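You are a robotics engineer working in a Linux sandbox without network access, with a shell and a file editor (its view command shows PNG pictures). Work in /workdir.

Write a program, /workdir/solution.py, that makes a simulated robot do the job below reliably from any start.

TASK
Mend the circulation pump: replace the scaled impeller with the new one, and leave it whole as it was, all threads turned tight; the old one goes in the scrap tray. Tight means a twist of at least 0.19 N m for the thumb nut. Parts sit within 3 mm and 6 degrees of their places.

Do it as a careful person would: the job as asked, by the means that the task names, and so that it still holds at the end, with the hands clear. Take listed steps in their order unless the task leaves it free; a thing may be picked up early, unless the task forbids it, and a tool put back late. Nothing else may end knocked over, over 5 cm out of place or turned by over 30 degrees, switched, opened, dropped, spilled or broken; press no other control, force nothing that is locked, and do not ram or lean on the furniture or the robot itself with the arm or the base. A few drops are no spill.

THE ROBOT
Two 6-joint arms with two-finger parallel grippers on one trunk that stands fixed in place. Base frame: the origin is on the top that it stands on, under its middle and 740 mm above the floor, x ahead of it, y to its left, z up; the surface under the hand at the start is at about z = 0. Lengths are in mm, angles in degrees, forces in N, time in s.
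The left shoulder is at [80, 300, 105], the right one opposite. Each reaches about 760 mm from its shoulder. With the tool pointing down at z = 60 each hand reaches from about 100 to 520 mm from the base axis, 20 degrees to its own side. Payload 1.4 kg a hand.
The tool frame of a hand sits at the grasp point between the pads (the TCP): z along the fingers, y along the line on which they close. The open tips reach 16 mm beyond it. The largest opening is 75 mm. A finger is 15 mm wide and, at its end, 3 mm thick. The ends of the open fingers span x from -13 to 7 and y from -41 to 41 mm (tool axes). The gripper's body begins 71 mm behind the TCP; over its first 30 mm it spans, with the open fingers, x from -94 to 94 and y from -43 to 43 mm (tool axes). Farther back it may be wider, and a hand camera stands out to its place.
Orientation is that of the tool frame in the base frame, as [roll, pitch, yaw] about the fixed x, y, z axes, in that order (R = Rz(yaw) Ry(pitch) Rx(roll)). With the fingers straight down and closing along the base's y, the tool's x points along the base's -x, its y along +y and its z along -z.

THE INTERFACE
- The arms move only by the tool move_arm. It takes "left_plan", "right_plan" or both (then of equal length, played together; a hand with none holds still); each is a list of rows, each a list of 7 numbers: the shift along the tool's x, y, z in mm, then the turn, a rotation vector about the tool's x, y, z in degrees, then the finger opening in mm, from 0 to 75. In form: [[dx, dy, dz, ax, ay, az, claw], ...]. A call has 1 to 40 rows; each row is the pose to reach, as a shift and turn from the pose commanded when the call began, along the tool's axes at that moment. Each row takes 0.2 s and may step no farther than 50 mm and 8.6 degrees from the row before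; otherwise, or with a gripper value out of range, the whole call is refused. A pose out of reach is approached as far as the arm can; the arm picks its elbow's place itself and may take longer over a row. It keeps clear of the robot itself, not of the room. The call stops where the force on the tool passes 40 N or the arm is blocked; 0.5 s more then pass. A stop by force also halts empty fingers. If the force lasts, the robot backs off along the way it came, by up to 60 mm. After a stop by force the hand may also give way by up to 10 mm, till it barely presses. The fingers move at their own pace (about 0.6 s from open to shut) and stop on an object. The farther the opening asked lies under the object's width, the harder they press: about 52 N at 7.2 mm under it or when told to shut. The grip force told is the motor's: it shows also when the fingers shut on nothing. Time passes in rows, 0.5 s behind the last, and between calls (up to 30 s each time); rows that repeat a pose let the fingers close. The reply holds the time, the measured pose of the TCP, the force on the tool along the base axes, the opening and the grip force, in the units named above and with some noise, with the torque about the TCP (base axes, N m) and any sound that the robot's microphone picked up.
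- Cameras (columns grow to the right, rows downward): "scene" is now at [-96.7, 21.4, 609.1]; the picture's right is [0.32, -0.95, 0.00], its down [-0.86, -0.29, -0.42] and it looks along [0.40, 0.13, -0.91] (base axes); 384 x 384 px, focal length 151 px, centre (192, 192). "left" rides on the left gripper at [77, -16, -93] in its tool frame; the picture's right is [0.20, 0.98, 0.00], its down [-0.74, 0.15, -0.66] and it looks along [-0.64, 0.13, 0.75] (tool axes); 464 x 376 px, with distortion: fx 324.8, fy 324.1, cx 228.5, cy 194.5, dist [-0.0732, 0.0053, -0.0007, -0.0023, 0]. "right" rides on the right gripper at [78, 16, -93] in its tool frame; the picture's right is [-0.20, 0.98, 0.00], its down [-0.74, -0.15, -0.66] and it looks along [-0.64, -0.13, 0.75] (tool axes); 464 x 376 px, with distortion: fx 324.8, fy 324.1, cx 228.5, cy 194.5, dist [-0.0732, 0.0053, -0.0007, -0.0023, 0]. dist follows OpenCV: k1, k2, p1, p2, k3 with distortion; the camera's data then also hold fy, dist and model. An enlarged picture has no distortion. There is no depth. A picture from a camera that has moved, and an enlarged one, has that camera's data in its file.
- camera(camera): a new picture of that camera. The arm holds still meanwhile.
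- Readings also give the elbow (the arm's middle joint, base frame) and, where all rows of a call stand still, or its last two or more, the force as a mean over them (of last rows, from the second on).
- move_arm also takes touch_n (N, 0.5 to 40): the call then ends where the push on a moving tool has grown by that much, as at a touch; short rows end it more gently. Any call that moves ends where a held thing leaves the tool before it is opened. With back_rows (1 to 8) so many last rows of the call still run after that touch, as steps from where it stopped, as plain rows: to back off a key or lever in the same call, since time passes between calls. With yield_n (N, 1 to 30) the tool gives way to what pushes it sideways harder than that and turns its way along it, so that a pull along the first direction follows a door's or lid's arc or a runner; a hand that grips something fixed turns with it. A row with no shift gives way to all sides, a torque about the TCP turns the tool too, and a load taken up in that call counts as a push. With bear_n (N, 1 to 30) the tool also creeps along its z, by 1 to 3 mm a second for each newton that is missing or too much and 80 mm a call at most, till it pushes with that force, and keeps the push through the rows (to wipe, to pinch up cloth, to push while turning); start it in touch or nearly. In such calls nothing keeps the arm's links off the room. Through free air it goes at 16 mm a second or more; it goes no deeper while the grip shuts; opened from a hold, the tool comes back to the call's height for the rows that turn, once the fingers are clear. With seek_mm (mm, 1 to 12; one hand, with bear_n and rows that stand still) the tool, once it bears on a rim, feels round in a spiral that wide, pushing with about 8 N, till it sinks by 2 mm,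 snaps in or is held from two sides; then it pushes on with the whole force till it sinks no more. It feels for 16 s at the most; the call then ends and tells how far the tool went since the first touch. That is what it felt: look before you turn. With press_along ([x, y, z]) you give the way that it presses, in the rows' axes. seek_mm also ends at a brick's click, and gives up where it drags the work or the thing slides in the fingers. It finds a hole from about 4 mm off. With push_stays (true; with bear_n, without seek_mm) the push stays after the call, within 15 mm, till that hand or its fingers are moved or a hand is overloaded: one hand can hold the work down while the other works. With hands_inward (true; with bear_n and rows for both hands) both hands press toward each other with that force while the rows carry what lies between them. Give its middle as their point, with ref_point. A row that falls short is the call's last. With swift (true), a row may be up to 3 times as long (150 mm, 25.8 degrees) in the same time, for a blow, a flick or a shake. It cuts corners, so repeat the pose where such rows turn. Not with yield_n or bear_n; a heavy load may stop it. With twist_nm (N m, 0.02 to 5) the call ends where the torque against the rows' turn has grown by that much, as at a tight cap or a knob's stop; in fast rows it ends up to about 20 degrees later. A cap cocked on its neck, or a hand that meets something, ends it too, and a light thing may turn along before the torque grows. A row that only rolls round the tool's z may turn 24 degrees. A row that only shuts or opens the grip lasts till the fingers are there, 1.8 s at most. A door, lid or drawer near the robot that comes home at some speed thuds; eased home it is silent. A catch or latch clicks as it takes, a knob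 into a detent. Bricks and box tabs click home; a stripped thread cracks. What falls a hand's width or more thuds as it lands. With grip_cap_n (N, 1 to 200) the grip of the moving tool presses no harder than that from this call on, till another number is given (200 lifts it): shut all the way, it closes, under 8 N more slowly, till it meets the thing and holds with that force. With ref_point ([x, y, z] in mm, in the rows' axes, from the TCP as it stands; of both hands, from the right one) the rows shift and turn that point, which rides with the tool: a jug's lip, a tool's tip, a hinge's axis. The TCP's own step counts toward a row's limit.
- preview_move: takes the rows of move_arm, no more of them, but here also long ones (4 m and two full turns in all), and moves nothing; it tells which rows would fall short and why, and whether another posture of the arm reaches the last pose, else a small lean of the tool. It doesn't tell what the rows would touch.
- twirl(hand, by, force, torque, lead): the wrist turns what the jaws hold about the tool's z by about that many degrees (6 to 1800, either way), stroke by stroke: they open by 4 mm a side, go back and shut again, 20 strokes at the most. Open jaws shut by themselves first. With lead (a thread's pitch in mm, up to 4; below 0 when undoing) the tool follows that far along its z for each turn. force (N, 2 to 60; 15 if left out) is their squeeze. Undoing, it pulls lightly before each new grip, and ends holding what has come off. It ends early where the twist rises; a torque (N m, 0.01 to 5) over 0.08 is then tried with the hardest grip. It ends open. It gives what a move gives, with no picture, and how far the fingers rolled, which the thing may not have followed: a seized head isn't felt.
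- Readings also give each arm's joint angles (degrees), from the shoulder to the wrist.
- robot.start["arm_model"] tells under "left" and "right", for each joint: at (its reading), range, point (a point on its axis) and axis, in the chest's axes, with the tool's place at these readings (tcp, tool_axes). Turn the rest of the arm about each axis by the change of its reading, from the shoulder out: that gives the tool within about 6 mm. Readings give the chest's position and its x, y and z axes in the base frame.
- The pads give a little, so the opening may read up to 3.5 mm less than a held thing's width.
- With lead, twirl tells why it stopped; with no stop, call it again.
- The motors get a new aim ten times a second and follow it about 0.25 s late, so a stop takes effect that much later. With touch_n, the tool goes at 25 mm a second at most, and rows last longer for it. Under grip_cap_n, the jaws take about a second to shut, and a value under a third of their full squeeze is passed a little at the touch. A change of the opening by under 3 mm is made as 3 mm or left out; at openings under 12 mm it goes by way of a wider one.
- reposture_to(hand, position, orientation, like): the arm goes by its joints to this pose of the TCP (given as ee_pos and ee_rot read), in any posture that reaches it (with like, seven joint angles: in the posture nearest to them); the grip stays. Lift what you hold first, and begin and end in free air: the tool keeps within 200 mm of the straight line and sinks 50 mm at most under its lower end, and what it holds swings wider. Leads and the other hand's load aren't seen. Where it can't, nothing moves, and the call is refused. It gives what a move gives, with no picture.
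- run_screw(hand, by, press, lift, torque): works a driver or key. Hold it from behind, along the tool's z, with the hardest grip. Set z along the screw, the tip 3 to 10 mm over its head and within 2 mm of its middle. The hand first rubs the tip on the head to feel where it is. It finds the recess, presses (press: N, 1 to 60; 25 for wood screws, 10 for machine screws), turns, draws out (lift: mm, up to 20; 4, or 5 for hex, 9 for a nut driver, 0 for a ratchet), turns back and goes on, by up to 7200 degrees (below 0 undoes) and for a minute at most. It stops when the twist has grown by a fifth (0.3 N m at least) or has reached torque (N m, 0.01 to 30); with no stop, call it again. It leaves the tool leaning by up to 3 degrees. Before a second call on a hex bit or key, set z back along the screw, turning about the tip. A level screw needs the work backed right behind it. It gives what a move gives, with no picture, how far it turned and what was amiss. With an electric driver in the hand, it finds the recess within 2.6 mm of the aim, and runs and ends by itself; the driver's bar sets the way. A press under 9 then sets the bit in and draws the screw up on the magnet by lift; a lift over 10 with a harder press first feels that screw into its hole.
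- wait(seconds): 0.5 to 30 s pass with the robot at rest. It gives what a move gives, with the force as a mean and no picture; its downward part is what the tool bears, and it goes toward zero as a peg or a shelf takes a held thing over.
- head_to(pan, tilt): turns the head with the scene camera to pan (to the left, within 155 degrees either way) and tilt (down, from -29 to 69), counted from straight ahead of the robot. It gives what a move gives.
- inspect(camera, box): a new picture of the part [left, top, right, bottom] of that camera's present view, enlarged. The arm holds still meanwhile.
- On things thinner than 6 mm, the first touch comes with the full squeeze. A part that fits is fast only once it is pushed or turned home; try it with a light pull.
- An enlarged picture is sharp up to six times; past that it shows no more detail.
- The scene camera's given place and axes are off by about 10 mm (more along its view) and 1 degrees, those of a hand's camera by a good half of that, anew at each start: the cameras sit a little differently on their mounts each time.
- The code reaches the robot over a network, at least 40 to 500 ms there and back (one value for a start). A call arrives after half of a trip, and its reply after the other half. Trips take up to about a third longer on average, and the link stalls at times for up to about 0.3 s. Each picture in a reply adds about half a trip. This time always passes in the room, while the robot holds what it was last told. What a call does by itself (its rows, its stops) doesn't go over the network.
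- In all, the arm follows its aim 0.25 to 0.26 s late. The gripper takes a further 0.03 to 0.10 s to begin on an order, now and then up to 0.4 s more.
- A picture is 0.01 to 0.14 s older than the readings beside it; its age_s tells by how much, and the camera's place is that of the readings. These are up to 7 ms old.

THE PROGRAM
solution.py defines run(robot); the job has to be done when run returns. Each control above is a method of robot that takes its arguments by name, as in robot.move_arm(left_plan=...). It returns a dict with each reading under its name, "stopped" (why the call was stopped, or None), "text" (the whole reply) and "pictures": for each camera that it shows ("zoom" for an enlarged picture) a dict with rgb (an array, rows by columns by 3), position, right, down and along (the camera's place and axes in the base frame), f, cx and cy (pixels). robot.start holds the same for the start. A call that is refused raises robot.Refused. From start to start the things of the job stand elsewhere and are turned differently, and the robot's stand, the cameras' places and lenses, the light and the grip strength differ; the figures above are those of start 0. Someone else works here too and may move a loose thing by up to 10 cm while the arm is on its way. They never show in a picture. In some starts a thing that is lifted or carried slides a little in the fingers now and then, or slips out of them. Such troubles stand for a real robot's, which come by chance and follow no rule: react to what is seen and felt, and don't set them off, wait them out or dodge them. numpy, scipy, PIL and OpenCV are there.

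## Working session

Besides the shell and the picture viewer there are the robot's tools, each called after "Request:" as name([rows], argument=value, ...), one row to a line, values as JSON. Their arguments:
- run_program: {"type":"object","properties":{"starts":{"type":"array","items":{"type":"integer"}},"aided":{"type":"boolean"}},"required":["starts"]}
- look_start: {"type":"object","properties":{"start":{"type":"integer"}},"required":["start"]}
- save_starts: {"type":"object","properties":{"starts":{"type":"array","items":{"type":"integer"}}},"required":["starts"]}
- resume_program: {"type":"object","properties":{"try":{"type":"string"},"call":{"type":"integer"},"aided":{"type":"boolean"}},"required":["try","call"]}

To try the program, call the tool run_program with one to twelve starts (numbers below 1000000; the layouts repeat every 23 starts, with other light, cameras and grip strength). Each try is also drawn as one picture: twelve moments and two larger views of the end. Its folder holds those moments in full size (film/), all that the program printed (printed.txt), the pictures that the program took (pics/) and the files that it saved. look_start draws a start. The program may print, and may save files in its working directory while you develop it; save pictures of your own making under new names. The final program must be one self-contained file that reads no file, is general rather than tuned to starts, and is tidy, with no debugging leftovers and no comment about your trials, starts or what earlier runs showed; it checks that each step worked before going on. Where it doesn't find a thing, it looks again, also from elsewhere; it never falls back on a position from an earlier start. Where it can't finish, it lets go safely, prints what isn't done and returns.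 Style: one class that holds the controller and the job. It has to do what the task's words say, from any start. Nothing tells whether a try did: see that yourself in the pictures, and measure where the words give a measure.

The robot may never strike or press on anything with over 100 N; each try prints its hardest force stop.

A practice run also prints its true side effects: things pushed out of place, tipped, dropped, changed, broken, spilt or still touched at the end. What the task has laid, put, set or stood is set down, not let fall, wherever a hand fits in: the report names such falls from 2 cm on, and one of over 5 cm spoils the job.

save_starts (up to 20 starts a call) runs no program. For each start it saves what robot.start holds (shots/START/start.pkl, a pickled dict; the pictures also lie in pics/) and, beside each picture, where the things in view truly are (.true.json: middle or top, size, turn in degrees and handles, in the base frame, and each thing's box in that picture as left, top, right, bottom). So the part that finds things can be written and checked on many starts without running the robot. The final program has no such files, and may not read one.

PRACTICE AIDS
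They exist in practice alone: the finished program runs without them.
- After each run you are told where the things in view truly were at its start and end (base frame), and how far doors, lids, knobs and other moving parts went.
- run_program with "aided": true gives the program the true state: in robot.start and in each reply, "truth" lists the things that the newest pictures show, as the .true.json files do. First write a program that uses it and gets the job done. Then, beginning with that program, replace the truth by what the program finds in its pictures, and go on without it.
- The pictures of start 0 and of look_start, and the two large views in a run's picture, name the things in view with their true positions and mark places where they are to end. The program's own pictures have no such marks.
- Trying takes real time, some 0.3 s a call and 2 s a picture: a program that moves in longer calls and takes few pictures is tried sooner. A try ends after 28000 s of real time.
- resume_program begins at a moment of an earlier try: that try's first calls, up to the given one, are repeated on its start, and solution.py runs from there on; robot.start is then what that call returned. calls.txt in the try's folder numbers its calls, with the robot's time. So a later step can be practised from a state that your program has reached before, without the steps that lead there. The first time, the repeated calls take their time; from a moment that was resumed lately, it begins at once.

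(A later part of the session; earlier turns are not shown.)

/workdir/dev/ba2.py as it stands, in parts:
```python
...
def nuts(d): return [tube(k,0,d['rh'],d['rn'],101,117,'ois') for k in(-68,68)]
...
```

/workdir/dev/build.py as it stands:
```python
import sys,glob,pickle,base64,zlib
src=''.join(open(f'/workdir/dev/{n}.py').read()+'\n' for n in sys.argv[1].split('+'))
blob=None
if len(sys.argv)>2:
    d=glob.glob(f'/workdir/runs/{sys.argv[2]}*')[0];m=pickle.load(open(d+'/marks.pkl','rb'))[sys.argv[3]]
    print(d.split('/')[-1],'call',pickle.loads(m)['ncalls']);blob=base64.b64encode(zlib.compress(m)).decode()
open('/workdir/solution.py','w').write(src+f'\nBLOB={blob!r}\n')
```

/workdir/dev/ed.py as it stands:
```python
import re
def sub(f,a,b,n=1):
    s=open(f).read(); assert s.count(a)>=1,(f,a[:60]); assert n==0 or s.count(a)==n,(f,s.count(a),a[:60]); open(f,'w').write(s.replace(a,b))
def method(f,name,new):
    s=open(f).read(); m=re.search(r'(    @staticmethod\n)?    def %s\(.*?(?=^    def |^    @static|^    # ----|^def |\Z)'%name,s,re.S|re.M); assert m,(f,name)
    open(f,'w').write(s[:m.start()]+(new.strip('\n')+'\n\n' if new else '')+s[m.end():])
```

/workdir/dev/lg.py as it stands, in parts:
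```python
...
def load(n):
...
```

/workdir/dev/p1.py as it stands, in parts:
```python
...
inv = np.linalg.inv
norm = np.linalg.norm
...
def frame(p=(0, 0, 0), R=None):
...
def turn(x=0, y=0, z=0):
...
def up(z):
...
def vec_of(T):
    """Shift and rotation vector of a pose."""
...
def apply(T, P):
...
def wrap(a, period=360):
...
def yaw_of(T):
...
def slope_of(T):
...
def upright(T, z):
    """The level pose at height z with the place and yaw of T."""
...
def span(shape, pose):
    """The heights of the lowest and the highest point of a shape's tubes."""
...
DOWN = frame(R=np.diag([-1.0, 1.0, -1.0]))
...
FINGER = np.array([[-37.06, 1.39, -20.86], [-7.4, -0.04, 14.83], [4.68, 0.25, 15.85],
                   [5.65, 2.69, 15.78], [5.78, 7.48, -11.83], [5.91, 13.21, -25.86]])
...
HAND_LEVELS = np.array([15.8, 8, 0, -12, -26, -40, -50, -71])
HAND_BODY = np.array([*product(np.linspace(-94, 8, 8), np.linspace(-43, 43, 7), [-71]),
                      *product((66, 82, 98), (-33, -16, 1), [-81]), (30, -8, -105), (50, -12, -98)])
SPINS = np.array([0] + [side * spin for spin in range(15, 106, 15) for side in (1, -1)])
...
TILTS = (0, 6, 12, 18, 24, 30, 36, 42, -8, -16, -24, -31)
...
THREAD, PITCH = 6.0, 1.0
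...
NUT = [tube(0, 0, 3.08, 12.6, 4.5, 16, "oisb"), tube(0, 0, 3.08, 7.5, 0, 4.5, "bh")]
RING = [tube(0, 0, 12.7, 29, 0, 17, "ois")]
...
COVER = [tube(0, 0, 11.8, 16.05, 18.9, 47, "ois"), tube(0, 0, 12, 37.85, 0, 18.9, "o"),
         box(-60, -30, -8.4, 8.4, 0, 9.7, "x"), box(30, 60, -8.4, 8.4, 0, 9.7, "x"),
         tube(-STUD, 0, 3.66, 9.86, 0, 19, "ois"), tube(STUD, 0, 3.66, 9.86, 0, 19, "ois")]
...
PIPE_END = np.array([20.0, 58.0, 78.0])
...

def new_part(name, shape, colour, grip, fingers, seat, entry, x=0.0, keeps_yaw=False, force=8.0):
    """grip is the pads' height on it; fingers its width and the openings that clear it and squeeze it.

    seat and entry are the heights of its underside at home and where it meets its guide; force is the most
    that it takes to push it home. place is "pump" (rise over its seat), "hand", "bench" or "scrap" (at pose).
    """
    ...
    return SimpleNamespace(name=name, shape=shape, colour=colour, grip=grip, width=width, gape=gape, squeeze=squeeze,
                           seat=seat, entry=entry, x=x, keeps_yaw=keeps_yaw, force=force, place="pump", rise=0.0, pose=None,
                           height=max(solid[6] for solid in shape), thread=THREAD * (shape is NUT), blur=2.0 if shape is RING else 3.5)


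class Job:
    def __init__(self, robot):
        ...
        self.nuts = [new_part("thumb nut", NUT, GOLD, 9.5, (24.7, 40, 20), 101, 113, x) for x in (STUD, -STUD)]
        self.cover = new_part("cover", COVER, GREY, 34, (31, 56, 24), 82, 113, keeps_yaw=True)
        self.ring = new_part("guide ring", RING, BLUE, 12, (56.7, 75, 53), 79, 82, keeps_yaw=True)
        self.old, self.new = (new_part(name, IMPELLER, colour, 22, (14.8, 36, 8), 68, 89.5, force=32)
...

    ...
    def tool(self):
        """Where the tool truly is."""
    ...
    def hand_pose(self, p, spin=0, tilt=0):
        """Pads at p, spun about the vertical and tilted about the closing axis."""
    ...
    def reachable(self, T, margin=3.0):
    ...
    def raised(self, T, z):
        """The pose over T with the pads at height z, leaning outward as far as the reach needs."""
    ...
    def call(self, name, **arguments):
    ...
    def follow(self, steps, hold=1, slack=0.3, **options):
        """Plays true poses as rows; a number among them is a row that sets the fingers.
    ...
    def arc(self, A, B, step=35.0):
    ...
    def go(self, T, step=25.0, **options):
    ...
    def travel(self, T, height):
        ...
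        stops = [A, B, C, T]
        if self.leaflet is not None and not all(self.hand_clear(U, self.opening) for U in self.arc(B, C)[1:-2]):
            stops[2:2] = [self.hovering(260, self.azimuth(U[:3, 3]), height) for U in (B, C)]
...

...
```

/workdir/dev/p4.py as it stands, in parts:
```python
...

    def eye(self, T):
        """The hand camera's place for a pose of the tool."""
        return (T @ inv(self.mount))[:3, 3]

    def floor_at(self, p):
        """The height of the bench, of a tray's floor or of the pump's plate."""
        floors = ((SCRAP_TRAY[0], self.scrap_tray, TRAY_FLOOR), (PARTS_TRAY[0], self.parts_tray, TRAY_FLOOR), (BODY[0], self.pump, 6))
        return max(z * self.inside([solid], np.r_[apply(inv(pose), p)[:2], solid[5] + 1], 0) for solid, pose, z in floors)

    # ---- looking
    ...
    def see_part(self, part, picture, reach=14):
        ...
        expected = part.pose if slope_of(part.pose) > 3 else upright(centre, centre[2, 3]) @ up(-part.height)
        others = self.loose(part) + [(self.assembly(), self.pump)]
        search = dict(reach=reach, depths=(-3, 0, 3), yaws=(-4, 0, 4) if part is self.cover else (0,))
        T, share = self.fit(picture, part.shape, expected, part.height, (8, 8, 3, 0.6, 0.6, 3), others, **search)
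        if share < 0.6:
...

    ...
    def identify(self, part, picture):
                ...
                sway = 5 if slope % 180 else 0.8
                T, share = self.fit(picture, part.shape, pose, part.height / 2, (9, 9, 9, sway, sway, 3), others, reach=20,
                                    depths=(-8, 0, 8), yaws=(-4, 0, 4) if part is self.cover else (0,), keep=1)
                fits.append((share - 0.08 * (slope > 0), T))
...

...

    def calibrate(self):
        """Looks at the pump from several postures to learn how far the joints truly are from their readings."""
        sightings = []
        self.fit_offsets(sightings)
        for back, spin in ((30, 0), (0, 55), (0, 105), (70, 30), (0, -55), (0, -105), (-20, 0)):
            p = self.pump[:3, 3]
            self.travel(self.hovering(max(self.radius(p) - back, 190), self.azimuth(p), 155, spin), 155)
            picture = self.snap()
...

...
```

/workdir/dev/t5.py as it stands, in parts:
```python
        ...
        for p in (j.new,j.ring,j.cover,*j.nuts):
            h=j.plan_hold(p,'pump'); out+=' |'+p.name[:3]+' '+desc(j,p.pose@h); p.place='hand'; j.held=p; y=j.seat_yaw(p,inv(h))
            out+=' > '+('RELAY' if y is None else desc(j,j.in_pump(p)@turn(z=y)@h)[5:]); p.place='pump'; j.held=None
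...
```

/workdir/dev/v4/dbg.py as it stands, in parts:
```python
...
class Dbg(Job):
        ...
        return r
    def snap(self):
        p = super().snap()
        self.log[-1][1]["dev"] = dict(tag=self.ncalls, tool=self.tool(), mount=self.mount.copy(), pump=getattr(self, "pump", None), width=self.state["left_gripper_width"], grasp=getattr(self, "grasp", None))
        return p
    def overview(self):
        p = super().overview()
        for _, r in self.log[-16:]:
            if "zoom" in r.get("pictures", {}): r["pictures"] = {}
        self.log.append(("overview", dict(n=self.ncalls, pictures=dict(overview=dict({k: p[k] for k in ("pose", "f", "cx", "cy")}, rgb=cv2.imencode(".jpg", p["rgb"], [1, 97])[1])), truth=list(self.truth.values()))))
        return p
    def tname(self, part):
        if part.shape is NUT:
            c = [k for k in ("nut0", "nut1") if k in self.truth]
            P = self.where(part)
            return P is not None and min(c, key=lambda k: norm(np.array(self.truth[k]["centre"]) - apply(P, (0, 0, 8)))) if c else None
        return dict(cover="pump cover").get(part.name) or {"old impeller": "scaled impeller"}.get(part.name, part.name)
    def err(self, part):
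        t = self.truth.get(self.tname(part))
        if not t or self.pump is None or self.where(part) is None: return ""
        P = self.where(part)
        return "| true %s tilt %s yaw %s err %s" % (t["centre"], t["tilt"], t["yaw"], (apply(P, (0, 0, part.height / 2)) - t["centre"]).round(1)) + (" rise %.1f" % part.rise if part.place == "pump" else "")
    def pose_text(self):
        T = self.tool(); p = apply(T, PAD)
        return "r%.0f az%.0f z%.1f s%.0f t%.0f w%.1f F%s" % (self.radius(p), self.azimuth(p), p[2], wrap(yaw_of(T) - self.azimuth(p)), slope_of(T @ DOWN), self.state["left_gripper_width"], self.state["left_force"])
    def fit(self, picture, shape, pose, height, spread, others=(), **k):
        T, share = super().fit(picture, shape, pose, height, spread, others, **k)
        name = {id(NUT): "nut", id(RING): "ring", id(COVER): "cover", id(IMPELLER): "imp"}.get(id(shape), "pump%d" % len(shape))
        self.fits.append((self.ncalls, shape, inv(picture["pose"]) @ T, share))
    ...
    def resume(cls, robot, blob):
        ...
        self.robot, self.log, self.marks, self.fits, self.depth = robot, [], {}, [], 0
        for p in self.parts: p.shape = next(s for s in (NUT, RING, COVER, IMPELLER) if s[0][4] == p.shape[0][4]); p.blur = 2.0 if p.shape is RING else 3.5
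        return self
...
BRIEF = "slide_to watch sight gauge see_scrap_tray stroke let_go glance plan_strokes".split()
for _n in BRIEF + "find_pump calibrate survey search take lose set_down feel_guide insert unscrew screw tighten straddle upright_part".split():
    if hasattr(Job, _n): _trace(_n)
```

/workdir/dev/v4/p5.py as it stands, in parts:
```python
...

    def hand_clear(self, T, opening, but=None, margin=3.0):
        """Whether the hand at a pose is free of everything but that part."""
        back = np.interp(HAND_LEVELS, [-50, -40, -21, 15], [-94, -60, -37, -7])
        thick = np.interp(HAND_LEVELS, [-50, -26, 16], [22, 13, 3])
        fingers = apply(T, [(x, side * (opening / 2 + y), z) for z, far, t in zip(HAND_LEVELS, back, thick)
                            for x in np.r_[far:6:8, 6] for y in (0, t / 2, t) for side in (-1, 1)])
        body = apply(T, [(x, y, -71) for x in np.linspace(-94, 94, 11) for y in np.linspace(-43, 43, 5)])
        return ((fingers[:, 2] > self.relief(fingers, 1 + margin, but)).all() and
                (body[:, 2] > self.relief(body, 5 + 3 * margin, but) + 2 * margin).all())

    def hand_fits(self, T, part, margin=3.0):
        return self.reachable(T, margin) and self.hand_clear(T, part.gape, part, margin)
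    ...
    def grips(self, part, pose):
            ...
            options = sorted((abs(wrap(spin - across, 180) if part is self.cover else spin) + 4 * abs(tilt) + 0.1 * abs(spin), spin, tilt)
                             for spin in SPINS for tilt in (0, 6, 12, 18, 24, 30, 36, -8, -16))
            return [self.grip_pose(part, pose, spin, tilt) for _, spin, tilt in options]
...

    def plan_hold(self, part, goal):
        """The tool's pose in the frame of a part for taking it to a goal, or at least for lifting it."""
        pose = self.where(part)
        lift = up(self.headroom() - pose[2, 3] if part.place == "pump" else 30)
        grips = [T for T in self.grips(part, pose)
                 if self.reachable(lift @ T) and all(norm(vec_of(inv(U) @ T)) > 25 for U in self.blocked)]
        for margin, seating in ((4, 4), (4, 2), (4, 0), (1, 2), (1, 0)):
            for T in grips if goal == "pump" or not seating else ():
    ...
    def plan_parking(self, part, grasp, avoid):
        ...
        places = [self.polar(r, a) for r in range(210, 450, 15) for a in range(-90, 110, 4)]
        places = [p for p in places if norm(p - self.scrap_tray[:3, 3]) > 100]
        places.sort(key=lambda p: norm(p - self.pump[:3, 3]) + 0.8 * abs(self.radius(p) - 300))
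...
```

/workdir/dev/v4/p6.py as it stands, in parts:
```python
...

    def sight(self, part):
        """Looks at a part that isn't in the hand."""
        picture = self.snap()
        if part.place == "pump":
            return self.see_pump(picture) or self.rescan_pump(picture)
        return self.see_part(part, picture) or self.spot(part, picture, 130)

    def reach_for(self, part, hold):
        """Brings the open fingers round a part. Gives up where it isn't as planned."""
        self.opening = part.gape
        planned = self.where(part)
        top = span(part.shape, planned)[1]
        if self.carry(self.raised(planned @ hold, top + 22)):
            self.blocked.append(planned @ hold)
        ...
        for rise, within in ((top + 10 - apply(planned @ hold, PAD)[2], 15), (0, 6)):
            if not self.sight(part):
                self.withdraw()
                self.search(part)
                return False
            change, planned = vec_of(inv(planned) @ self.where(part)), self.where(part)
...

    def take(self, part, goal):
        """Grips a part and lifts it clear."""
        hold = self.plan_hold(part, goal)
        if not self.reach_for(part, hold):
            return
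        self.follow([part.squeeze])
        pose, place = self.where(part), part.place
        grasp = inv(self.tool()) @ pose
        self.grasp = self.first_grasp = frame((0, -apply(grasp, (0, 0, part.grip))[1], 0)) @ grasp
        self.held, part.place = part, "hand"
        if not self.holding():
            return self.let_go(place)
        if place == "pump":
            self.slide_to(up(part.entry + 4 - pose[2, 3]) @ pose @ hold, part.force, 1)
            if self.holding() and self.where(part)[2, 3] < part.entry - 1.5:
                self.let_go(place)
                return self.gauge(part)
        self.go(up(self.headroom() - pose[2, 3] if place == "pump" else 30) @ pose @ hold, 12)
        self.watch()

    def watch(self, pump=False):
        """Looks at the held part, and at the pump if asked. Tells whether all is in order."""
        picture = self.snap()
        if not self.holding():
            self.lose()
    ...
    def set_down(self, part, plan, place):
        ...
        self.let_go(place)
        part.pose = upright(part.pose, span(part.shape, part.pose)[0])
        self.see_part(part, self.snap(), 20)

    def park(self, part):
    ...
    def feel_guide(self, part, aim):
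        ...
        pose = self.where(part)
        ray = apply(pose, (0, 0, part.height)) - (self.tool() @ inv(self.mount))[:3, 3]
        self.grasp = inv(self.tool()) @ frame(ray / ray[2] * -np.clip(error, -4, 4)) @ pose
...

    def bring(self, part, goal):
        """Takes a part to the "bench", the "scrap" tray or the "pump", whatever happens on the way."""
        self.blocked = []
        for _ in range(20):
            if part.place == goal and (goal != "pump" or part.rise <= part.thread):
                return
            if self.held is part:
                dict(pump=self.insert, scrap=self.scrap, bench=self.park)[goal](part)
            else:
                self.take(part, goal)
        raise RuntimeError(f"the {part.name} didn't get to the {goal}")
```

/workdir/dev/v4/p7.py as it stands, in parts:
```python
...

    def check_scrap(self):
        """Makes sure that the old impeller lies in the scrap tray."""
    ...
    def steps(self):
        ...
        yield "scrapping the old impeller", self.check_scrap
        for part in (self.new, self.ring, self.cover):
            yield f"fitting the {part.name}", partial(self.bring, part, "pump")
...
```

```bash
cd /workdir/dev; export OMP_NUM_THREADS=1; python - <<'E'
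from ed import *
sub('p1.py','''def new_part(name, shape, colour, grip, fingers, seat, entry, x=0.0, keeps_yaw=False, force=8.0):''','''def new_part(name, shape, colour, grip, fingers, seat, entry, x=0.0, keeps_yaw=False, force=8.0, tips=180):''')
sub('p1.py','''that it takes to push it home. place is "pump" (rise over its seat), "hand", "bench" or "scrap" (at pose).''','''that it takes to push it home, tips the steepest slope at which it is looked for after a fall.
    place is "pump" (rise over its seat), "hand", "bench" or "scrap" (at pose).''')
sub('p1.py','''force=force, place="pump", rise=0.0, pose=None,
                           height''','''force=force, tips=tips,
                           place="pump", rise=0.0, pose=None, height''')
sub('p1.py','''solid in shape), thread=THREAD * (shape is NUT), blur''','''solid in shape),
                           thread=THREAD * (shape is NUT), blur''')
sub('p1.py','82, 113, keeps_yaw=True)','82, 113, keeps_yaw=True, tips=45)')
sub('p1.py','79, 82, keeps_yaw=True)','79, 82, keeps_yaw=True, tips=90)')
method('p5.py','hand_clear','''
    def hand_clear(self, T, opening, but=None, margin=3.0):
        """Whether the hand at a pose is free of everything but that part."""
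        back = np.interp(HAND_LEVELS, [-50, -40, -21, 15], [-94, -60, -37, -7])
        thick = np.interp(HAND_LEVELS, [-71, -50, -26, 16], [28, 22, 13, 3])
        fingers = apply(T, [(x, side * (opening / 2 + y), z) for z, far, t in zip(HAND_LEVELS, back, thick)
                            for x in np.r_[far:6:8, 6] for y in np.linspace(0, t, 4) for side in (-1, 1)])
        body = apply(T, HAND_BODY)
        return ((fingers[:, 2] > self.relief(fingers, 1 + margin, but)).all() and
                (body[:, 2] > self.relief(body, 5 + 3 * margin, but) + 2 * margin).all())
''')
sub('p5.py','for spin in SPINS for tilt in (0, 6, 12, 18, 24, 30, 36, -8, -16))','for spin in SPINS for tilt in TILTS)')
sub('p5.py','''    def plan_hold(self, part, goal):''','''    def by_pump(self, p):
        return norm(p[:2] - self.pump[:2, 3]) < 105

    def way_out(self, part):
        """The shift that takes a loose part out from under the pump's overhangs."""
        pose = self.where(part)
        away = (pose - self.pump)[:3, 3] * [1, 1, 0]
        rim = apply(pose, self.outline(part.shape, np.array([1.0, 0, 1e3]), 6)[0])
        for distance in range(0, 60, 5) if part.place != "pump" and self.by_pump(pose[:3, 3]) else ():
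            shift = away / max(1, norm(away)) * distance
            if self.relief(rim + shift, 3, part).max() < rim[:, 2].max() + 15:
                return frame(shift + (0, 0, min(distance, 4)))
        return np.eye(4)

    def plan_hold(self, part, goal):''')
sub('p5.py','''else 30)
        grips = [T for T in self.grips(part, pose)
                 if self.reachable(lift @ T) and all(norm(vec_of(inv(U) @ T)) > 25 for U in self.blocked)]
''','''else 30) @ self.way_out(part)
        grips = [T for T in self.grips(part, pose)
                 if self.reachable(lift @ T) and all(norm(vec_of(inv(U) @ T)) > 25 for U in self.blocked)]
        grips.sort(key=lambda T: part.place != "pump" and self.hides(part, up(20) @ T))
''')
sub('p5.py','if norm(p - self.scrap_tray[:3, 3]) > 100]','if norm(p - self.scrap_tray[:3, 3]) > 100 and not self.by_pump(p)]')
method('p4.py','eye','''
    def eye(self, T):
        """The hand camera's place for a pose of the tool."""
        return (T @ inv(self.mount))[:3, 3]

    def hides(self, part, T):
        """Whether something hides a loose part from the hand at a pose."""
        return self.screened(apply(part.pose, (0, 0, part.height / 2)) + (0, 0, 8), self.eye(T), part)
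''')
sub('p6.py',"(self.tool() @ inv(self.mount))[:3, 3]","self.eye(self.tool())")
method('p6.py','sight','''
    def sight(self, part):
        """Looks at a part that isn't in the hand. One that the pump hides is reckoned from the pump."""
        picture = self.snap()
        if part.place == "pump":
            return self.see_pump(picture) or self.rescan_pump(picture)
        if self.by_pump(part.pose[:3, 3]) and self.hides(part, self.tool()):
            beside = inv(self.pump) @ part.pose
            self.see_pump(picture)
            part.pose = self.pump @ beside
            return True
        return self.see_part(part, picture) or self.spot(part, picture, 130)
''')
sub('p6.py','''            if not self.sight(part):
                self.withdraw()
''','''            if not self.sight(part):
                self.blocked.append(planned @ hold)
                self.withdraw()
''')
method('p6.py','take','''
    def take(self, part, goal):
        """Grips a part and lifts it clear."""
        hold = self.plan_hold(part, goal)
        if not self.reach_for(part, hold):
            return
        self.follow([part.squeeze])
        pose, place, out = self.where(part), part.place, self.way_out(part)
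        grasp = inv(self.tool()) @ pose
        self.grasp = self.first_grasp = frame((0, -apply(grasp, (0, 0, part.grip))[1], 0)) @ grasp
        self.held, part.place = part, "hand"
        if not self.holding():
            self.let_go(place)
            return self.gauge(part) if place == "pump" else self.search(part)
        if place == "pump":
            self.slide_to(up(part.entry + 4 - pose[2, 3]) @ pose @ hold, part.force, 1)
            if self.holding() and self.where(part)[2, 3] < part.entry - 1.5:
                self.let_go(place)
                return self.gauge(part)
        elif out[2, 3]:
            self.go(out @ pose @ hold, 8)
        self.go(up(self.headroom() - pose[2, 3] if place == "pump" else 30) @ out @ pose @ hold, 12)
        self.watch()
''')
sub('p6.py','''        part.pose = upright(part.pose, span(part.shape, part.pose)[0])
        self.see_part(part, self.snap(), 20)
''','''        leaning = slope_of(part.pose) > 8
        part.pose = upright(part.pose, span(part.shape, part.pose)[0])
        if leaning and place == "bench":
            self.search(part)
        else:
            self.see_part(part, self.snap(), 20)
''')
method('p6.py','bring','''
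    def bring(self, part, goal):
        """Takes a part to the "bench", the "scrap" tray or the "pump", whatever happens on the way."""
        self.blocked = []
        for _ in range(20):
            if part.place == goal and (part.rise <= part.thread if goal == "pump" else part.pose[2, 3] < 45):
                return
            if self.held is part:
                dict(pump=self.insert, scrap=self.scrap, bench=self.park)[goal](part)
            else:
                self.take(part, goal)
        raise RuntimeError(f"the {part.name} didn't get to the {goal}")
''')
sub('p7.py','''    def check_scrap(self):''','''    def gather(self):
        """Fetches nuts that have fallen close by the pump, while it is open and low."""
        for nut in self.nuts:
            if self.by_pump(nut.pose[:3, 3]):
                self.search(nut)
                nut.place = "astray"
                self.bring(nut, "bench")

    def check_scrap(self):''')
sub('p7.py','''        for part in (self.new, self.ring, self.cover):''','''        yield "gathering the thumb nuts", self.gather
        for part in (self.new, self.ring, self.cover):''')
sub('p4.py','''        sightings = []
        self.fit_offsets(sightings)
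''','''        sightings, shades = [], []
        self.fit_offsets(sightings)
''')
sub('p4.py','''                self.fit_offsets(sightings)
        if len(sightings) < 4:
            raise RuntimeError("the hand camera doesn't make out the pump")
''','''                shades.append([self.shade(picture, self.pump @ turn(z=yaw), PIPE_END) for yaw in (0, 180)])
                self.fit_offsets(sightings)
        if len(sightings) < 4:
            raise RuntimeError("the hand camera doesn't make out the pump")
        self.pump = self.pump @ turn(z=180 * np.argmin([np.mean([s for s in side if s] or [150]) for side in zip(*shades)]))
''')
sub('p4.py','''    def calibrate(self):
        """Looks at the pump from several postures to learn how far the joints truly are from their readings."""''','''    def shade(self, picture, pose, point):
        """The brightness at a point of the pump, or None if it is out of sight."""
        uv, _, seen = self.on_picture(picture, inv(picture["pose"]) @ pose, point[None], point[None])
        if not seen[0] or self.screened(apply(pose, point + (0, 0, 6)), picture["pose"][:3, 3]):
            return None
        return picture["image"][int(uv[0, 1]), int(uv[0, 0])].mean()

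    def calibrate(self):
        """Looks at the pump from several postures to learn the joints' offsets, and the side of its dark outlet pipe."""''')
E
cat > t16.py <<'E'
from sv import *
for r in sys.argv[1:]:
  for d in sorted(glob.glob(f'/workdir/runs/{r}*')):
    name=d.split('/')[-1]
    L,P=loadrun(name)
    txt=open(d+'/dbg.txt').read()
    import re
    m=re.search(r'> calibrate +call (\d+)',txt)
    if not m: continue
    n0=int(m.group(1))
    hs=[p for p in P if p['cam']=='left' and p['dev'] and p['n']>n0][:7]
    class R: start=L[0][1]
    j=Job(R); tr=next(tdict(p['truth'])['pump cover'] for p in P if p['truth'] and 'pump cover' in tdict(p['truth']))
    sh=[]
    for p in hs:
        pic=hand(j,p); j.pump=p['dev']['pump']
        if not j.see_pump(pic,(8,8,6,2,2,2),25): continue
        sh.append([j.shade(pic,j.pump@turn(z=y),PIPE_END) for y in (0,180)])
    true=int(abs(wrap(yaw_of(j.pump)-tr['yaw']))>90)
    S=list(zip(*sh))
    print(name,'pipe',[s and int(s) for s in S[true]],'other',[s and int(s) for s in S[1-true]],flush=True)
E
(python t16.py 022 > a.txt &  python t16.py 019 > b.txt; wait); cat a.txt b.txt
```

```text
022_start13 pipe [168, 173, 181, 178, 160, 163, 163] other [148, 182, 195, 145, None, 191, None]
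022_start52 pipe [155, 164, None, None, 164, 149, 149] other [131, 186, 178, 135, None, 174, None]
022_start53 pipe [None, 114, 135, 129, 108, 132, 114] other [142, 211, 204, 181, 193, 200, None]
022_start55 pipe [None, 181, 188, None, 168, 161, 172] other [138, 174, 179, 191, 176, 196, None]
022_start57 pipe [None, 144, 163, None, 133, 131, 133] other [164, 184, 210, 126, 203, 202, None]
022_start59 pipe [151, 169, 181, 171, 151, 154, 164] other [135, 179, 200, 148, None, 184, None]
022_start60 pipe [182, None, 153, 182, 148, 137, None] other [178, 179, 179, 188, 142, None, 172]
022_start64 pipe [150, 148, None, 142, 133, 129, 137] other [163, 183, 202, 190, 216, None, 187]
022_start65 pipe [None, 173, None, 167, 149, 149, 152] other [162, 181, 184, 162, None, None, 181]
022_start66 pipe [190, None, None, 195, 169, 153, 190] other [182, 168, 183, 159, None, None, 196]
022_start68 pipe [166, None, 156, 175, None, 130, None] other [200, 192, 188, 192, 176, None, 184]
019_start1 pipe [None, 138, 157, None, 159, 136, 124] other [149, 207, 208, 237, 171, 193, None]
019_start10 pipe [None, 213, None, 197, 191, 190, 188] other [175, 200, 205, 211, 210, None, 194]
019_start11 pipe [None, 176, 173, 180, 166, 155, 169] other [200, 211, 210, 171, None, 218, None]
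019_start12 pipe [None, 154, 160, None, 155, 148, 145] other [137, 207, 194, 158, 205, 208, None]
019_start16 pipe [116, 145, 152, 118, 102, 111, 130] other [153, 177, 179, 157, None, 166, None]
019_start2 pipe [149, 152, None, None, None, 151, 145] other [135, 199, 219, 176, 149, 210, None]
019_start22 pipe [178, None, None, 178, 162, None, None] other [221, 220, 198, 207, 260, 177, 200]
019_start3 pipe [176, None, 160, 178, 168, 151, None] other [182, 179, 191, 171, 164, None, 178]
019_start4 pipe [None, 198, None, 211, 176, 164, 191] other [173, 193, 218, 174, None, 165, 210]
019_start5 pipe [None, 174, None, 162, 145, 135, 155] other [153, 182, 178, 172, None, None, 173]
019_start6 pipe [107, 126, None, None, None, 112, 110] other [159, 199, 184, 165, None, 183, None]
019_start8 pipe [None, 172, None, 168, 140, 130, 157] other [149, 181, 178, 174, None, None, None]
```

```bash
cd /workdir/dev; export OMP_NUM_THREADS=1; python - <<'E'
from ed import *
method('p4.py','shade','''
    def warmth(self, picture, pose, point):
        """How much more red than blue shows at a point of the pump; 0 if it is out of sight."""
        uv, _, seen = self.on_picture(picture, inv(picture["pose"]) @ pose, point[None], point[None])
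        if not seen[0] or self.screened(apply(pose, point + (0, 0, 6)), picture["pose"][:3, 3]):
            return 0
        return self.chroma(picture["image"][int(uv[0, 1]), int(uv[0, 0])]) @ (1, -1)
''')
sub('p4.py','shades.append([self.shade(picture','warmths.append([self.warmth(picture')
sub('p4.py','sightings, shades = [], []','sightings, warmths = [], []')
sub('p4.py','np.argmin([np.mean([s for s in side if s] or [150]) for side in zip(*shades)]))','np.max(warmths, 0).argmin())')
sub('p4.py',"and the side of its dark outlet pipe.","and on which side its grey pipe hides the bench.")
sub('t16.py','j.shade','j.warmth'); sub('t16.py','[s and int(s) for s in S[true]]','np.array(S[true])'); sub('t16.py','[s and int(s) for s in S[1-true]]','np.array(S[1-true])')
E
(python t16.py 022 > a.txt &  python t16.py 019 > b.txt; wait); cat a.txt b.txt
```

```text
022_start13 pipe [-0.07 -0.02  0.04 -0.06 -0.1  -0.06 -0.07] other [-0.05  0.39  0.33  0.02  0.    0.3   0.  ]
022_start52 pipe [0.05 0.08 0.   0.   0.03 0.06 0.07] other [0.16 0.46 0.5  0.14 0.   0.43 0.  ]
022_start53 pipe [0.   0.08 0.11 0.03 0.07 0.02 0.03] other [-0.03 -0.03  0.33 -0.06  0.36  0.34  0.  ]
022_start55 pipe [0.   0.11 0.12 0.   0.14 0.15 0.12] other [0.16 0.19 0.55 0.17 0.53 0.5  0.  ]
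022_start57 pipe [0.   0.08 0.09 0.   0.02 0.07 0.03] other [0.09 0.07 0.42 0.07 0.38 0.39 0.  ]
022_start59 pipe [-0.14 -0.1  -0.05 -0.1  -0.17 -0.14 -0.14] other [-0.05  0.35  0.25 -0.05  0.    0.24  0.  ]
022_start60 pipe [0.13 0.   0.15 0.14 0.14 0.15 0.  ] other [0.56 0.46 0.47 0.53 0.55 0.   0.53]
022_start64 pipe [0.1  0.1  0.   0.1  0.09 0.11 0.11] other [0.4  0.47 0.41 0.43 0.07 0.   0.45]
022_start65 pipe [0.   0.27 0.   0.22 0.18 0.2  0.24] other [0.19 0.59 0.61 0.21 0.   0.   0.57]
022_start66 pipe [0.11 0.   0.   0.1  0.12 0.09 0.09] other [0.57 0.56 0.48 0.56 0.   0.   0.44]
022_start68 pipe [0.13 0.   0.13 0.12 0.   0.11 0.  ] other [0.38 0.37 0.42 0.43 0.41 0.   0.47]
019_start1 pipe [ 0.    0.    0.02  0.   -0.09 -0.03 -0.03] other [-0.07 -0.06  0.27 -0.09 -0.04  0.3   0.  ]
019_start10 pipe [ 0.   -0.01  0.   -0.03 -0.05 -0.04 -0.02] other [ 0.26  0.38  0.34  0.3  -0.01  0.    0.36]
019_start11 pipe [ 0.   -0.    0.   -0.04 -0.01 -0.01 -0.04] other [-0.    0.39  0.38  0.    0.    0.37  0.  ]
019_start12 pipe [0.   0.1  0.11 0.   0.09 0.1  0.08] other [0.09 0.07 0.51 0.11 0.38 0.38 0.  ]
019_start16 pipe [0.17 0.17 0.15 0.17 0.14 0.15 0.14] other [0.25 0.46 0.47 0.52 0.   0.45 0.  ]
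019_start2 pipe [0.24 0.2  0.   0.   0.   0.2  0.25] other [0.21 0.56 0.47 0.07 0.19 0.49 0.  ]
019_start22 pipe [0.12 0.   0.   0.13 0.11 0.   0.  ] other [0.37 0.34 0.42 0.38 0.   0.11 0.42]
019_start3 pipe [-0.02  0.   -0.02 -0.02 -0.03 -0.03  0.  ] other [0.38 0.38 0.33 0.74 0.29 0.   0.35]
019_start4 pipe [0.   0.06 0.   0.05 0.01 0.02 0.06] other [0.08 0.42 0.34 0.47 0.   0.42 0.4 ]
019_start5 pipe [ 0.    0.    0.   -0.02 -0.06 -0.08 -0.04] other [0.34 0.29 0.31 0.34 0.   0.   0.32]
019_start6 pipe [0.16 0.13 0.   0.   0.   0.15 0.17] other [0.09 0.4  0.45 0.09 0.   0.41 0.  ]
019_start8 pipe [0.   0.09 0.   0.05 0.07 0.05 0.06] other [0.45 0.4  0.44 0.45 0.   0.   0.  ]
```

```bash
cd /workdir/dev; export OMP_NUM_THREADS=1; cat > t17.py <<'E'
from sv import *
import time
for r in sys.argv[1:]:
  for d in sorted(glob.glob(f'/workdir/runs/{r}')):
    name=d.split('/')[-1]
    L,P=loadrun(name); byn={p['n']:p for p in P if p['cam']=='left' and p['dev']}
    class R: start=L[0][1]
    j=Job(R); done=set(); out={}
    for n,shape,C,share in pickle.load(open(d+'/fits.pkl','rb')):
        part={12.6:j.nuts[0],29:j.ring,8.08:j.new,16.05:j.cover}.get(shape[0][4])
        if part is None or n in done or share<.55 or n not in byn: continue
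        p=byn[n]; pic=hand(j,p); T=pic['pose']@C
        if T[2,3]>18 or p['dev']['width']<part.width+5: continue
        done.add(n); j.pump=p['dev']['pump']
        for q in j.parts: q.place='hand'; q.pose=None
        j.loose=lambda but=None:[]; j.tint=lambda *a:1
        part.pose=upright(T,T[2,3]); sh=[]
        j.fit=lambda *a,**k:(sh.append(f:=Job.fit(j,*a,**k)),f)[1]
        t=time.time(); ok=j.identify(part,pic); s=np.array([f[1] for f in sh]); sl=np.array([slope_of(f[0]) for f in sh])
        far=sl>10; far[1]&=part.tips<180; k=np.argmax(s*far)
        out.setdefault(part.name,[]).append('%s%d:%.2f/%s/%.2f@%d'%('' if ok and slope_of(part.pose)<8 else '**',norm(C[:3,3]),s[0],'%.2f'%s[1] if part.tips==180 else '-',s[k],sl[k]))
    print(name,'%.1fs'%(time.time()-t))
    for k,v in out.items(): print('   ',k,' '.join(v),flush=True)
E
(python t17.py 022_start55 022_start59 022_start66 019_start5 > a.txt &  python t17.py 022_start57 022_start68 022_start60 022_start52 > b.txt; wait); cat a.txt b.txt
```

```text
022_start55 0.9s
    new impeller 285:0.95/0.95/0.92@131 173:0.93/0.35/0.60@45 291:0.93/0.35/0.71@11 180:0.86/0.46/0.68@124 152:0.82/0.33/0.67@122
    thumb nut 164:0.88/0.52/0.71@15 292:0.85/0.55/0.91@14 170:0.85/0.50/0.71@13 143:0.88/0.65/0.59@91
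    cover 191:0.87/-/0.40@16 194:0.89/-/0.40@16 163:0.81/-/0.32@20 193:0.89/-/0.38@16 194:0.87/-/0.41@17 162:0.84/-/0.35@16
    guide ring **167:0.80/-/0.92@107 169:0.82/-/0.89@106 144:0.78/-/0.74@94
022_start59 0.7s
    new impeller 285:0.93/0.86/0.88@119 172:0.76/0.22/0.61@17 264:0.80/0.63/0.71@19 169:0.86/0.22/0.70@36 148:0.79/0.27/0.67@90 279:0.81/0.69/0.71@123
    thumb nut 157:0.82/0.70/0.54@84 289:0.92/0.67/0.77@24 160:0.81/0.63/0.55@16 156:0.88/0.71/0.51@85 134:0.80/0.52/0.54@89 161:0.91/0.58/0.55@91 135:0.74/0.71/0.56@124
    cover 185:0.78/-/0.38@17 185:0.77/-/0.35@19 153:0.74/-/0.44@43
    guide ring 163:0.91/-/0.75@98 160:0.90/-/0.75@99 138:0.94/-/0.72@92
022_start66 0.7s
    new impeller 278:0.93/0.83/0.82@119 164:0.78/0.30/0.63@45 257:0.71/0.66/0.67@18 230:0.92/0.57/0.76@19 152:0.77/0.32/0.65@90 137:0.78/0.38/0.70@89 265:0.75/0.74/0.75@129
    thumb nut 141:0.88/0.36/0.51@90 151:0.74/0.61/0.62@119 145:0.86/0.50/0.50@88 127:0.81/0.38/0.51@87 149:0.78/0.64/0.57@48 129:0.71/0.50/0.60@94
    cover 171:0.69/-/0.34@15 171:0.68/-/0.33@21 144:0.70/-/0.45@43
    guide ring 152:0.90/-/0.75@89 152:0.88/-/0.71@87 130:0.92/-/0.54@78
019_start5 0.8s
    new impeller 291:0.93/0.74/0.74@119 176:0.79/0.44/0.68@118 271:0.87/0.82/0.75@129 175:0.84/0.57/0.69@31 153:0.73/0.27/0.69@123
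    thumb nut 165:0.90/0.70/0.55@122 164:0.81/0.60/0.72@25 168:0.87/0.65/0.57@11 141:0.74/0.64/0.53@10 173:0.85/0.56/0.63@22 177:0.92/0.62/0.66@12 171:0.82/0.55/0.60@91 173:0.83/0.46/0.67@10 **277:0.40/0.50/0.75@86 **281:0.50/0.36/0.71@38 **291:0.48/0.38/0.65@19
    cover 184:0.85/-/0.35@18 193:0.80/-/0.36@20 161:0.76/-/0.34@18
    guide ring 170:0.84/-/0.89@109 166:0.82/-/0.83@98 144:0.84/-/0.66@86
022_start57 0.7s
    new impeller 293:0.85/0.88/0.85@119 174:0.71/0.20/0.56@125 274:0.76/0.75/0.80@128 276:0.94/0.79/0.66@122 169:0.82/0.24/0.72@89 151:0.74/0.38/0.71@89 **283:0.69/0.80/0.85@128
    thumb nut 165:0.82/0.43/0.57@16 163:0.92/0.62/0.58@83 169:0.81/0.41/0.56@12 142:0.77/0.46/0.61@46 166:0.91/0.58/0.59@81 141:0.82/0.62/0.52@36
    cover 189:0.77/-/0.35@18 189:0.80/-/0.36@18 159:0.73/-/0.33@41
    guide ring 272:0.97/-/0.75@47 169:0.92/-/0.88@103 145:0.86/-/0.69@86
022_start68 0.7s
    new impeller 279:0.96/0.82/0.68@49 173:0.89/0.31/0.66@17 258:0.86/0.77/0.80@128 163:0.92/0.24/0.58@117 143:0.78/0.39/0.71@89 164:0.86/0.33/0.56@16 172:0.86/0.75/0.60@16 147:0.76/0.33/0.68@35 272:0.84/0.88/0.88@129
    thumb nut 159:0.92/0.47/0.67@22 156:0.96/0.63/0.53@43 162:0.88/0.55/0.62@18 135:0.84/0.70/0.61@121 280:0.87/0.61/0.89@22 161:0.84/0.43/0.63@11 135:0.79/0.72/0.60@121 156:0.93/0.63/0.55@41 136:0.93/0.63/0.56@92
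    cover 181:0.80/-/0.42@20 190:0.82/-/0.40@19 157:0.78/-/0.35@18
    guide ring 162:0.85/-/0.73@108 166:0.81/-/0.63@103 138:0.89/-/0.63@91
022_start60 0.7s
    new impeller 301:0.96/0.76/0.67@87 168:0.83/0.25/0.57@124 257:0.87/0.86/0.85@128 152:0.86/0.28/0.60@89 135:0.80/0.58/0.66@18 150:0.76/0.25/0.56@88 169:0.92/0.29/0.60@83 144:0.81/0.39/0.60@124 273:0.81/0.78/0.85@126
    thumb nut 152:0.92/0.68/0.61@12 156:0.86/0.49/0.59@15 156:0.93/0.69/0.53@43 132:0.89/0.66/0.60@89 159:0.89/0.47/0.56@30 132:0.81/0.40/0.56@126
    cover 177:0.83/-/0.36@12 184:0.84/-/0.38@17 154:0.80/-/0.34@18
    guide ring 159:0.82/-/0.85@108 160:0.83/-/0.87@107 135:0.84/-/0.71@93
022_start52 0.8s
    new impeller 272:0.94/0.80/0.83@122 158:0.82/0.27/0.55@90 252:0.88/0.83/0.82@133 151:0.82/0.23/0.53@46 135:0.65/0.33/0.63@89 264:0.73/0.74/0.71@15
    thumb nut 144:0.96/0.65/0.53@86 144:0.97/0.71/0.59@90 143:0.94/0.65/0.48@41 123:0.93/0.69/0.48@50 143:0.94/0.68/0.58@11 123:0.90/0.66/0.58@86
    cover 168:0.79/-/0.33@18 169:0.78/-/0.35@17 141:0.77/-/0.32@20
    guide ring 148:0.88/-/0.73@91 144:0.89/-/0.71@89 125:0.88/-/0.50@81
```

```bash
cd /workdir/dev; export OMP_NUM_THREADS=1; python - <<'E'
from ed import *
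method('p2.py','snap','''
    def snap(self):
        """A picture of the hand camera, with the camera's true pose."""
        picture = self.call("camera", camera="left")["pictures"]["left"]
        return self.mask_fingers(dict(picture, pose=self.tool() @ inv(self.mount)))

    def enlarge(self, picture, p):
        """A new picture of the hand camera's present view that shows a point as from close by."""
        X = apply(inv(picture["pose"]), p)
        size = np.array(picture["hidden"].shape[::-1])
        half = size / 2 * min(0.9, 140 / norm(X))
        middle = np.clip(self.project(picture, X), half, size - half)
        zoom = self.call("inspect", camera="left", box=[int(a) for a in (*(middle - half), *(middle + half))])["pictures"]["zoom"]
        return self.mask_fingers(dict(zoom, pose=picture["pose"] @ inv(self.camera_pose(picture)) @ self.camera_pose(zoom)))

    def mask_fingers(self, picture):
        far = [[5.9, 30, -66], [5.9, 0, -70], [-70, 1.4, -58]]
        outline = np.vstack([FINGER, far]) + [0, self.state["left_gripper_width"] / 2, 0]
        hidden = np.zeros(picture["rgb"].shape[:2], np.uint8)
        for side in (-1, 1):
            for corners in ([0, 1, 2, 3, 4, 7, 8], [4, 5, 6, 7, 8]):
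                uv = self.project(picture, apply(inv(picture["pose"]) @ self.tool(), outline[corners] * [1, side, 1]))
                cv2.fillConvexPoly(hidden, cv2.convexHull(np.round(uv).astype(np.int32)), 1)
        return self.prepare(picture, cv2.dilate(hidden, np.ones((7, 7), np.uint8)) > 0)
''')
sub('p4.py','''        others = self.loose(part) + [(self.assembly(), self.pump)]
        fits = []
        for slope, heading''','''        picture, others = self.enlarge(picture, middle), self.loose(part) + [(self.assembly(), self.pump)]
        fits = []
        for slope, heading''')
sub('p4.py','others, reach=20,\n','others, reach=26,\n')
sub('p1.py','keeps_yaw=True, tips=90)','keeps_yaw=True, tips=45)')
sub('dbg.py','''    def overview(self):''','''    def enlarge(self, picture, p):
        z = super().enlarge(picture, p)
        self.log[-1][1]["dev"] = dict(tag=self.ncalls, tool=self.tool(), mount=self.mount.copy(), pump=self.pump, width=self.state["left_gripper_width"], pose=z["pose"], at=p)
        return z
    def identify(self, part, picture):
        self.mute = []; before = part.pose
        r = super().identify(part, picture)
        f, self.mute = self.mute, None
        self.log[-1][1]["dev"]["ident"] = dict(name=part.name, before=before, after=part.pose, ok=r, truth=self.truth.get(self.tname(part)), assembly=self.assembly(), loose=self.loose(part))
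        best = sorted(f[2:], key=lambda x: -x[1])[:3]
        say("   " * self.depth + " ident", self.ncalls, part.name, r, "up %.2f 2nd %.2f" % (f[0][1], f[1][1]), " ".join("%.2f@%d" % (s, slope_of(T)) for T, s in best), "-> slope %d" % slope_of(part.pose), self.err(part))
        return r
    def overview(self):''')
sub('dbg.py','''        name = {id(NUT)''','''        if getattr(self, "mute", None) is not None: self.mute.append((T, share)); return T, share
        name = {id(NUT)''')
sub('dbg.py','p.blur = 2.0 if p.shape is RING else 3.5','p.blur = 2.0 if p.shape is RING else 3.5; p.tips = 45 if p.shape in (RING, COVER) else 180')
sub('dbg.py','straddle upright_part"','straddle gather"')
E
cat > e14.py <<'E'
# recovery practice: let a nut go on purpose at random points of its carry
class Drop(Dbg):
    def drop(self, nut, rng, near):
        self.blocked = []
        for _ in range(6):
            if self.held is nut and slope_of(inv(self.grasp) @ DOWN) < 15: break
            self.take(nut, "pump") if self.held is None else self.park(nut)
        z = self.headroom() + nut.grip
        stud = self.in_pump(nut)[:3, 3]
        away = self.plan_parking(nut, self.grasp, [])[:3, 3]
        A, B = (self.raised(self.hand_pose(p * [1, 1, 0] + (0, 0, 20), 0, 0 if near else rng.uniform(12, 25)), z) for p in (stud, away))
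        self.carry(A if near else B)
        if near:
            path = self.arc(A, B); k = rng.integers(0, 2)
            self.follow([*path[:k], nut.gape, *path[k:k + 4]])
        else: self.follow([nut.gape])
        self.call("wait", seconds=1)
        say("DROP near", near, self.ncalls)
        self.lose()
        say("LANDED", self.err(nut), "rel", apply(inv(self.pump), apply(nut.pose, (0, 0, 8))).round(), "slope", round(slope_of(nut.pose)))
    def steps(self):
        rng = np.random.default_rng(int(abs(self.robot.start["left_ee_pos"][0]) * 100))
        nut = self.nuts[rng.integers(2)]
        def rounds():
            for k in range(6):
                self.checkpoint("d%d" % k)
                self.drop(nut, rng, k % 2 == 1)
                self.checkpoint("r%d" % k)
                for _ in range(4):
                    if slope_of(nut.pose) < 8 and not self.by_pump(nut.pose[:3, 3]): break
                    nut.place = "astray"; self.bring(nut, "bench")
                say("RECOVERED", self.err(nut), "slope", round(slope_of(nut.pose)))
        yield "survey", self.survey
        yield "nut", partial(self.remove, nut)
        yield "drops", rounds
def run(robot):
    j=Drop(robot)
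    try: j.work()
    except Exception:
        import traceback; say(traceback.format_exc()); print('CRASH',traceback.format_exc()[-300:])
    finally: j.save()
E
sed -i 's/j.seat_yaw(p,inv(h))/j.seat_yaw(p,inv(h),1)/' t5.py; (python t5.py 0 12 > a.txt & python t5.py 12 23 > b.txt; wait); cat a.txt b.txt | cut -c1-220 | grep -c . ; grep -h 'FAIL\|RELAY' a.txt b.txt | cut -c1-200; tail -4 b.txt | cut -c1-250
```

```text
46
       |new r568 s   0 t30 > RELAY |gui r240 s   0 t 0 > s   0 t 0 |cov r375 s  30 t 6 > s  60 t 6 |thu r420 s   0 t 0 > s   0 t 0 |thu r240 s  -0 t12 > s  75 t12 4s
       |new r504 s   0 t18 > RELAY |gui r225 s  -0 t 0 > s   0 t 0 |cov r300 s -15 t 8 > s-105 t 8 |thu r375 s   0 t 0 > s   0 t 0 |thu r210 s   0 t12 > s -75 t12 4s
21 r353  (0, -115, 115) (6, -115, 115) |thu s   0 t 6 > r225 s   0 t 6 |thu s   0 t12 > r240 s   0 t12 |cov s -15 t12 > r255 s   0 t12 |gui s   0 t 6 > r300 s   0 t 6 |old s   0 t 6 > r367 s   0 t 6
       |new r423 s  -0 t 6 > s  -0 t 6 |gui r300 s   0 t 6 > s   0 t 6 |cov r255 s   0 t12 > s -15 t12 |thu r225 s   0 t 6 > s   0 t 6 |thu r240 s  -0 t12 > s -30 t12 3s
22 r315  (0, -115, 115) (6, -115, 115) |thu s   0 t 0 > r375 s   0 t 0 |thu s  -0 t12 > r210 s  -0 t12 |cov s -60 t12 > r300 s  30 t12 |gui s   0 t 0 > r225 s  -0 t 0 |old s   0 t 6 > r372 s  -0 t 6
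       |new r504 s   0 t18 > RELAY |gui r225 s  -0 t 0 > s   0 t 0 |cov r300 s -15 t 8 > s-105 t 8 |thu r375 s   0 t 0 > s   0 t 0 |thu r210 s   0 t12 > s -75 t12 4s
```

```bash
cd /workdir/dev; python build.py p1+p2+p3+p4+p5+p6+p7+dbg+e14; python -c "import ast;ast.parse(open('/workdir/solution.py').read())"
```

```text
(no output)
```

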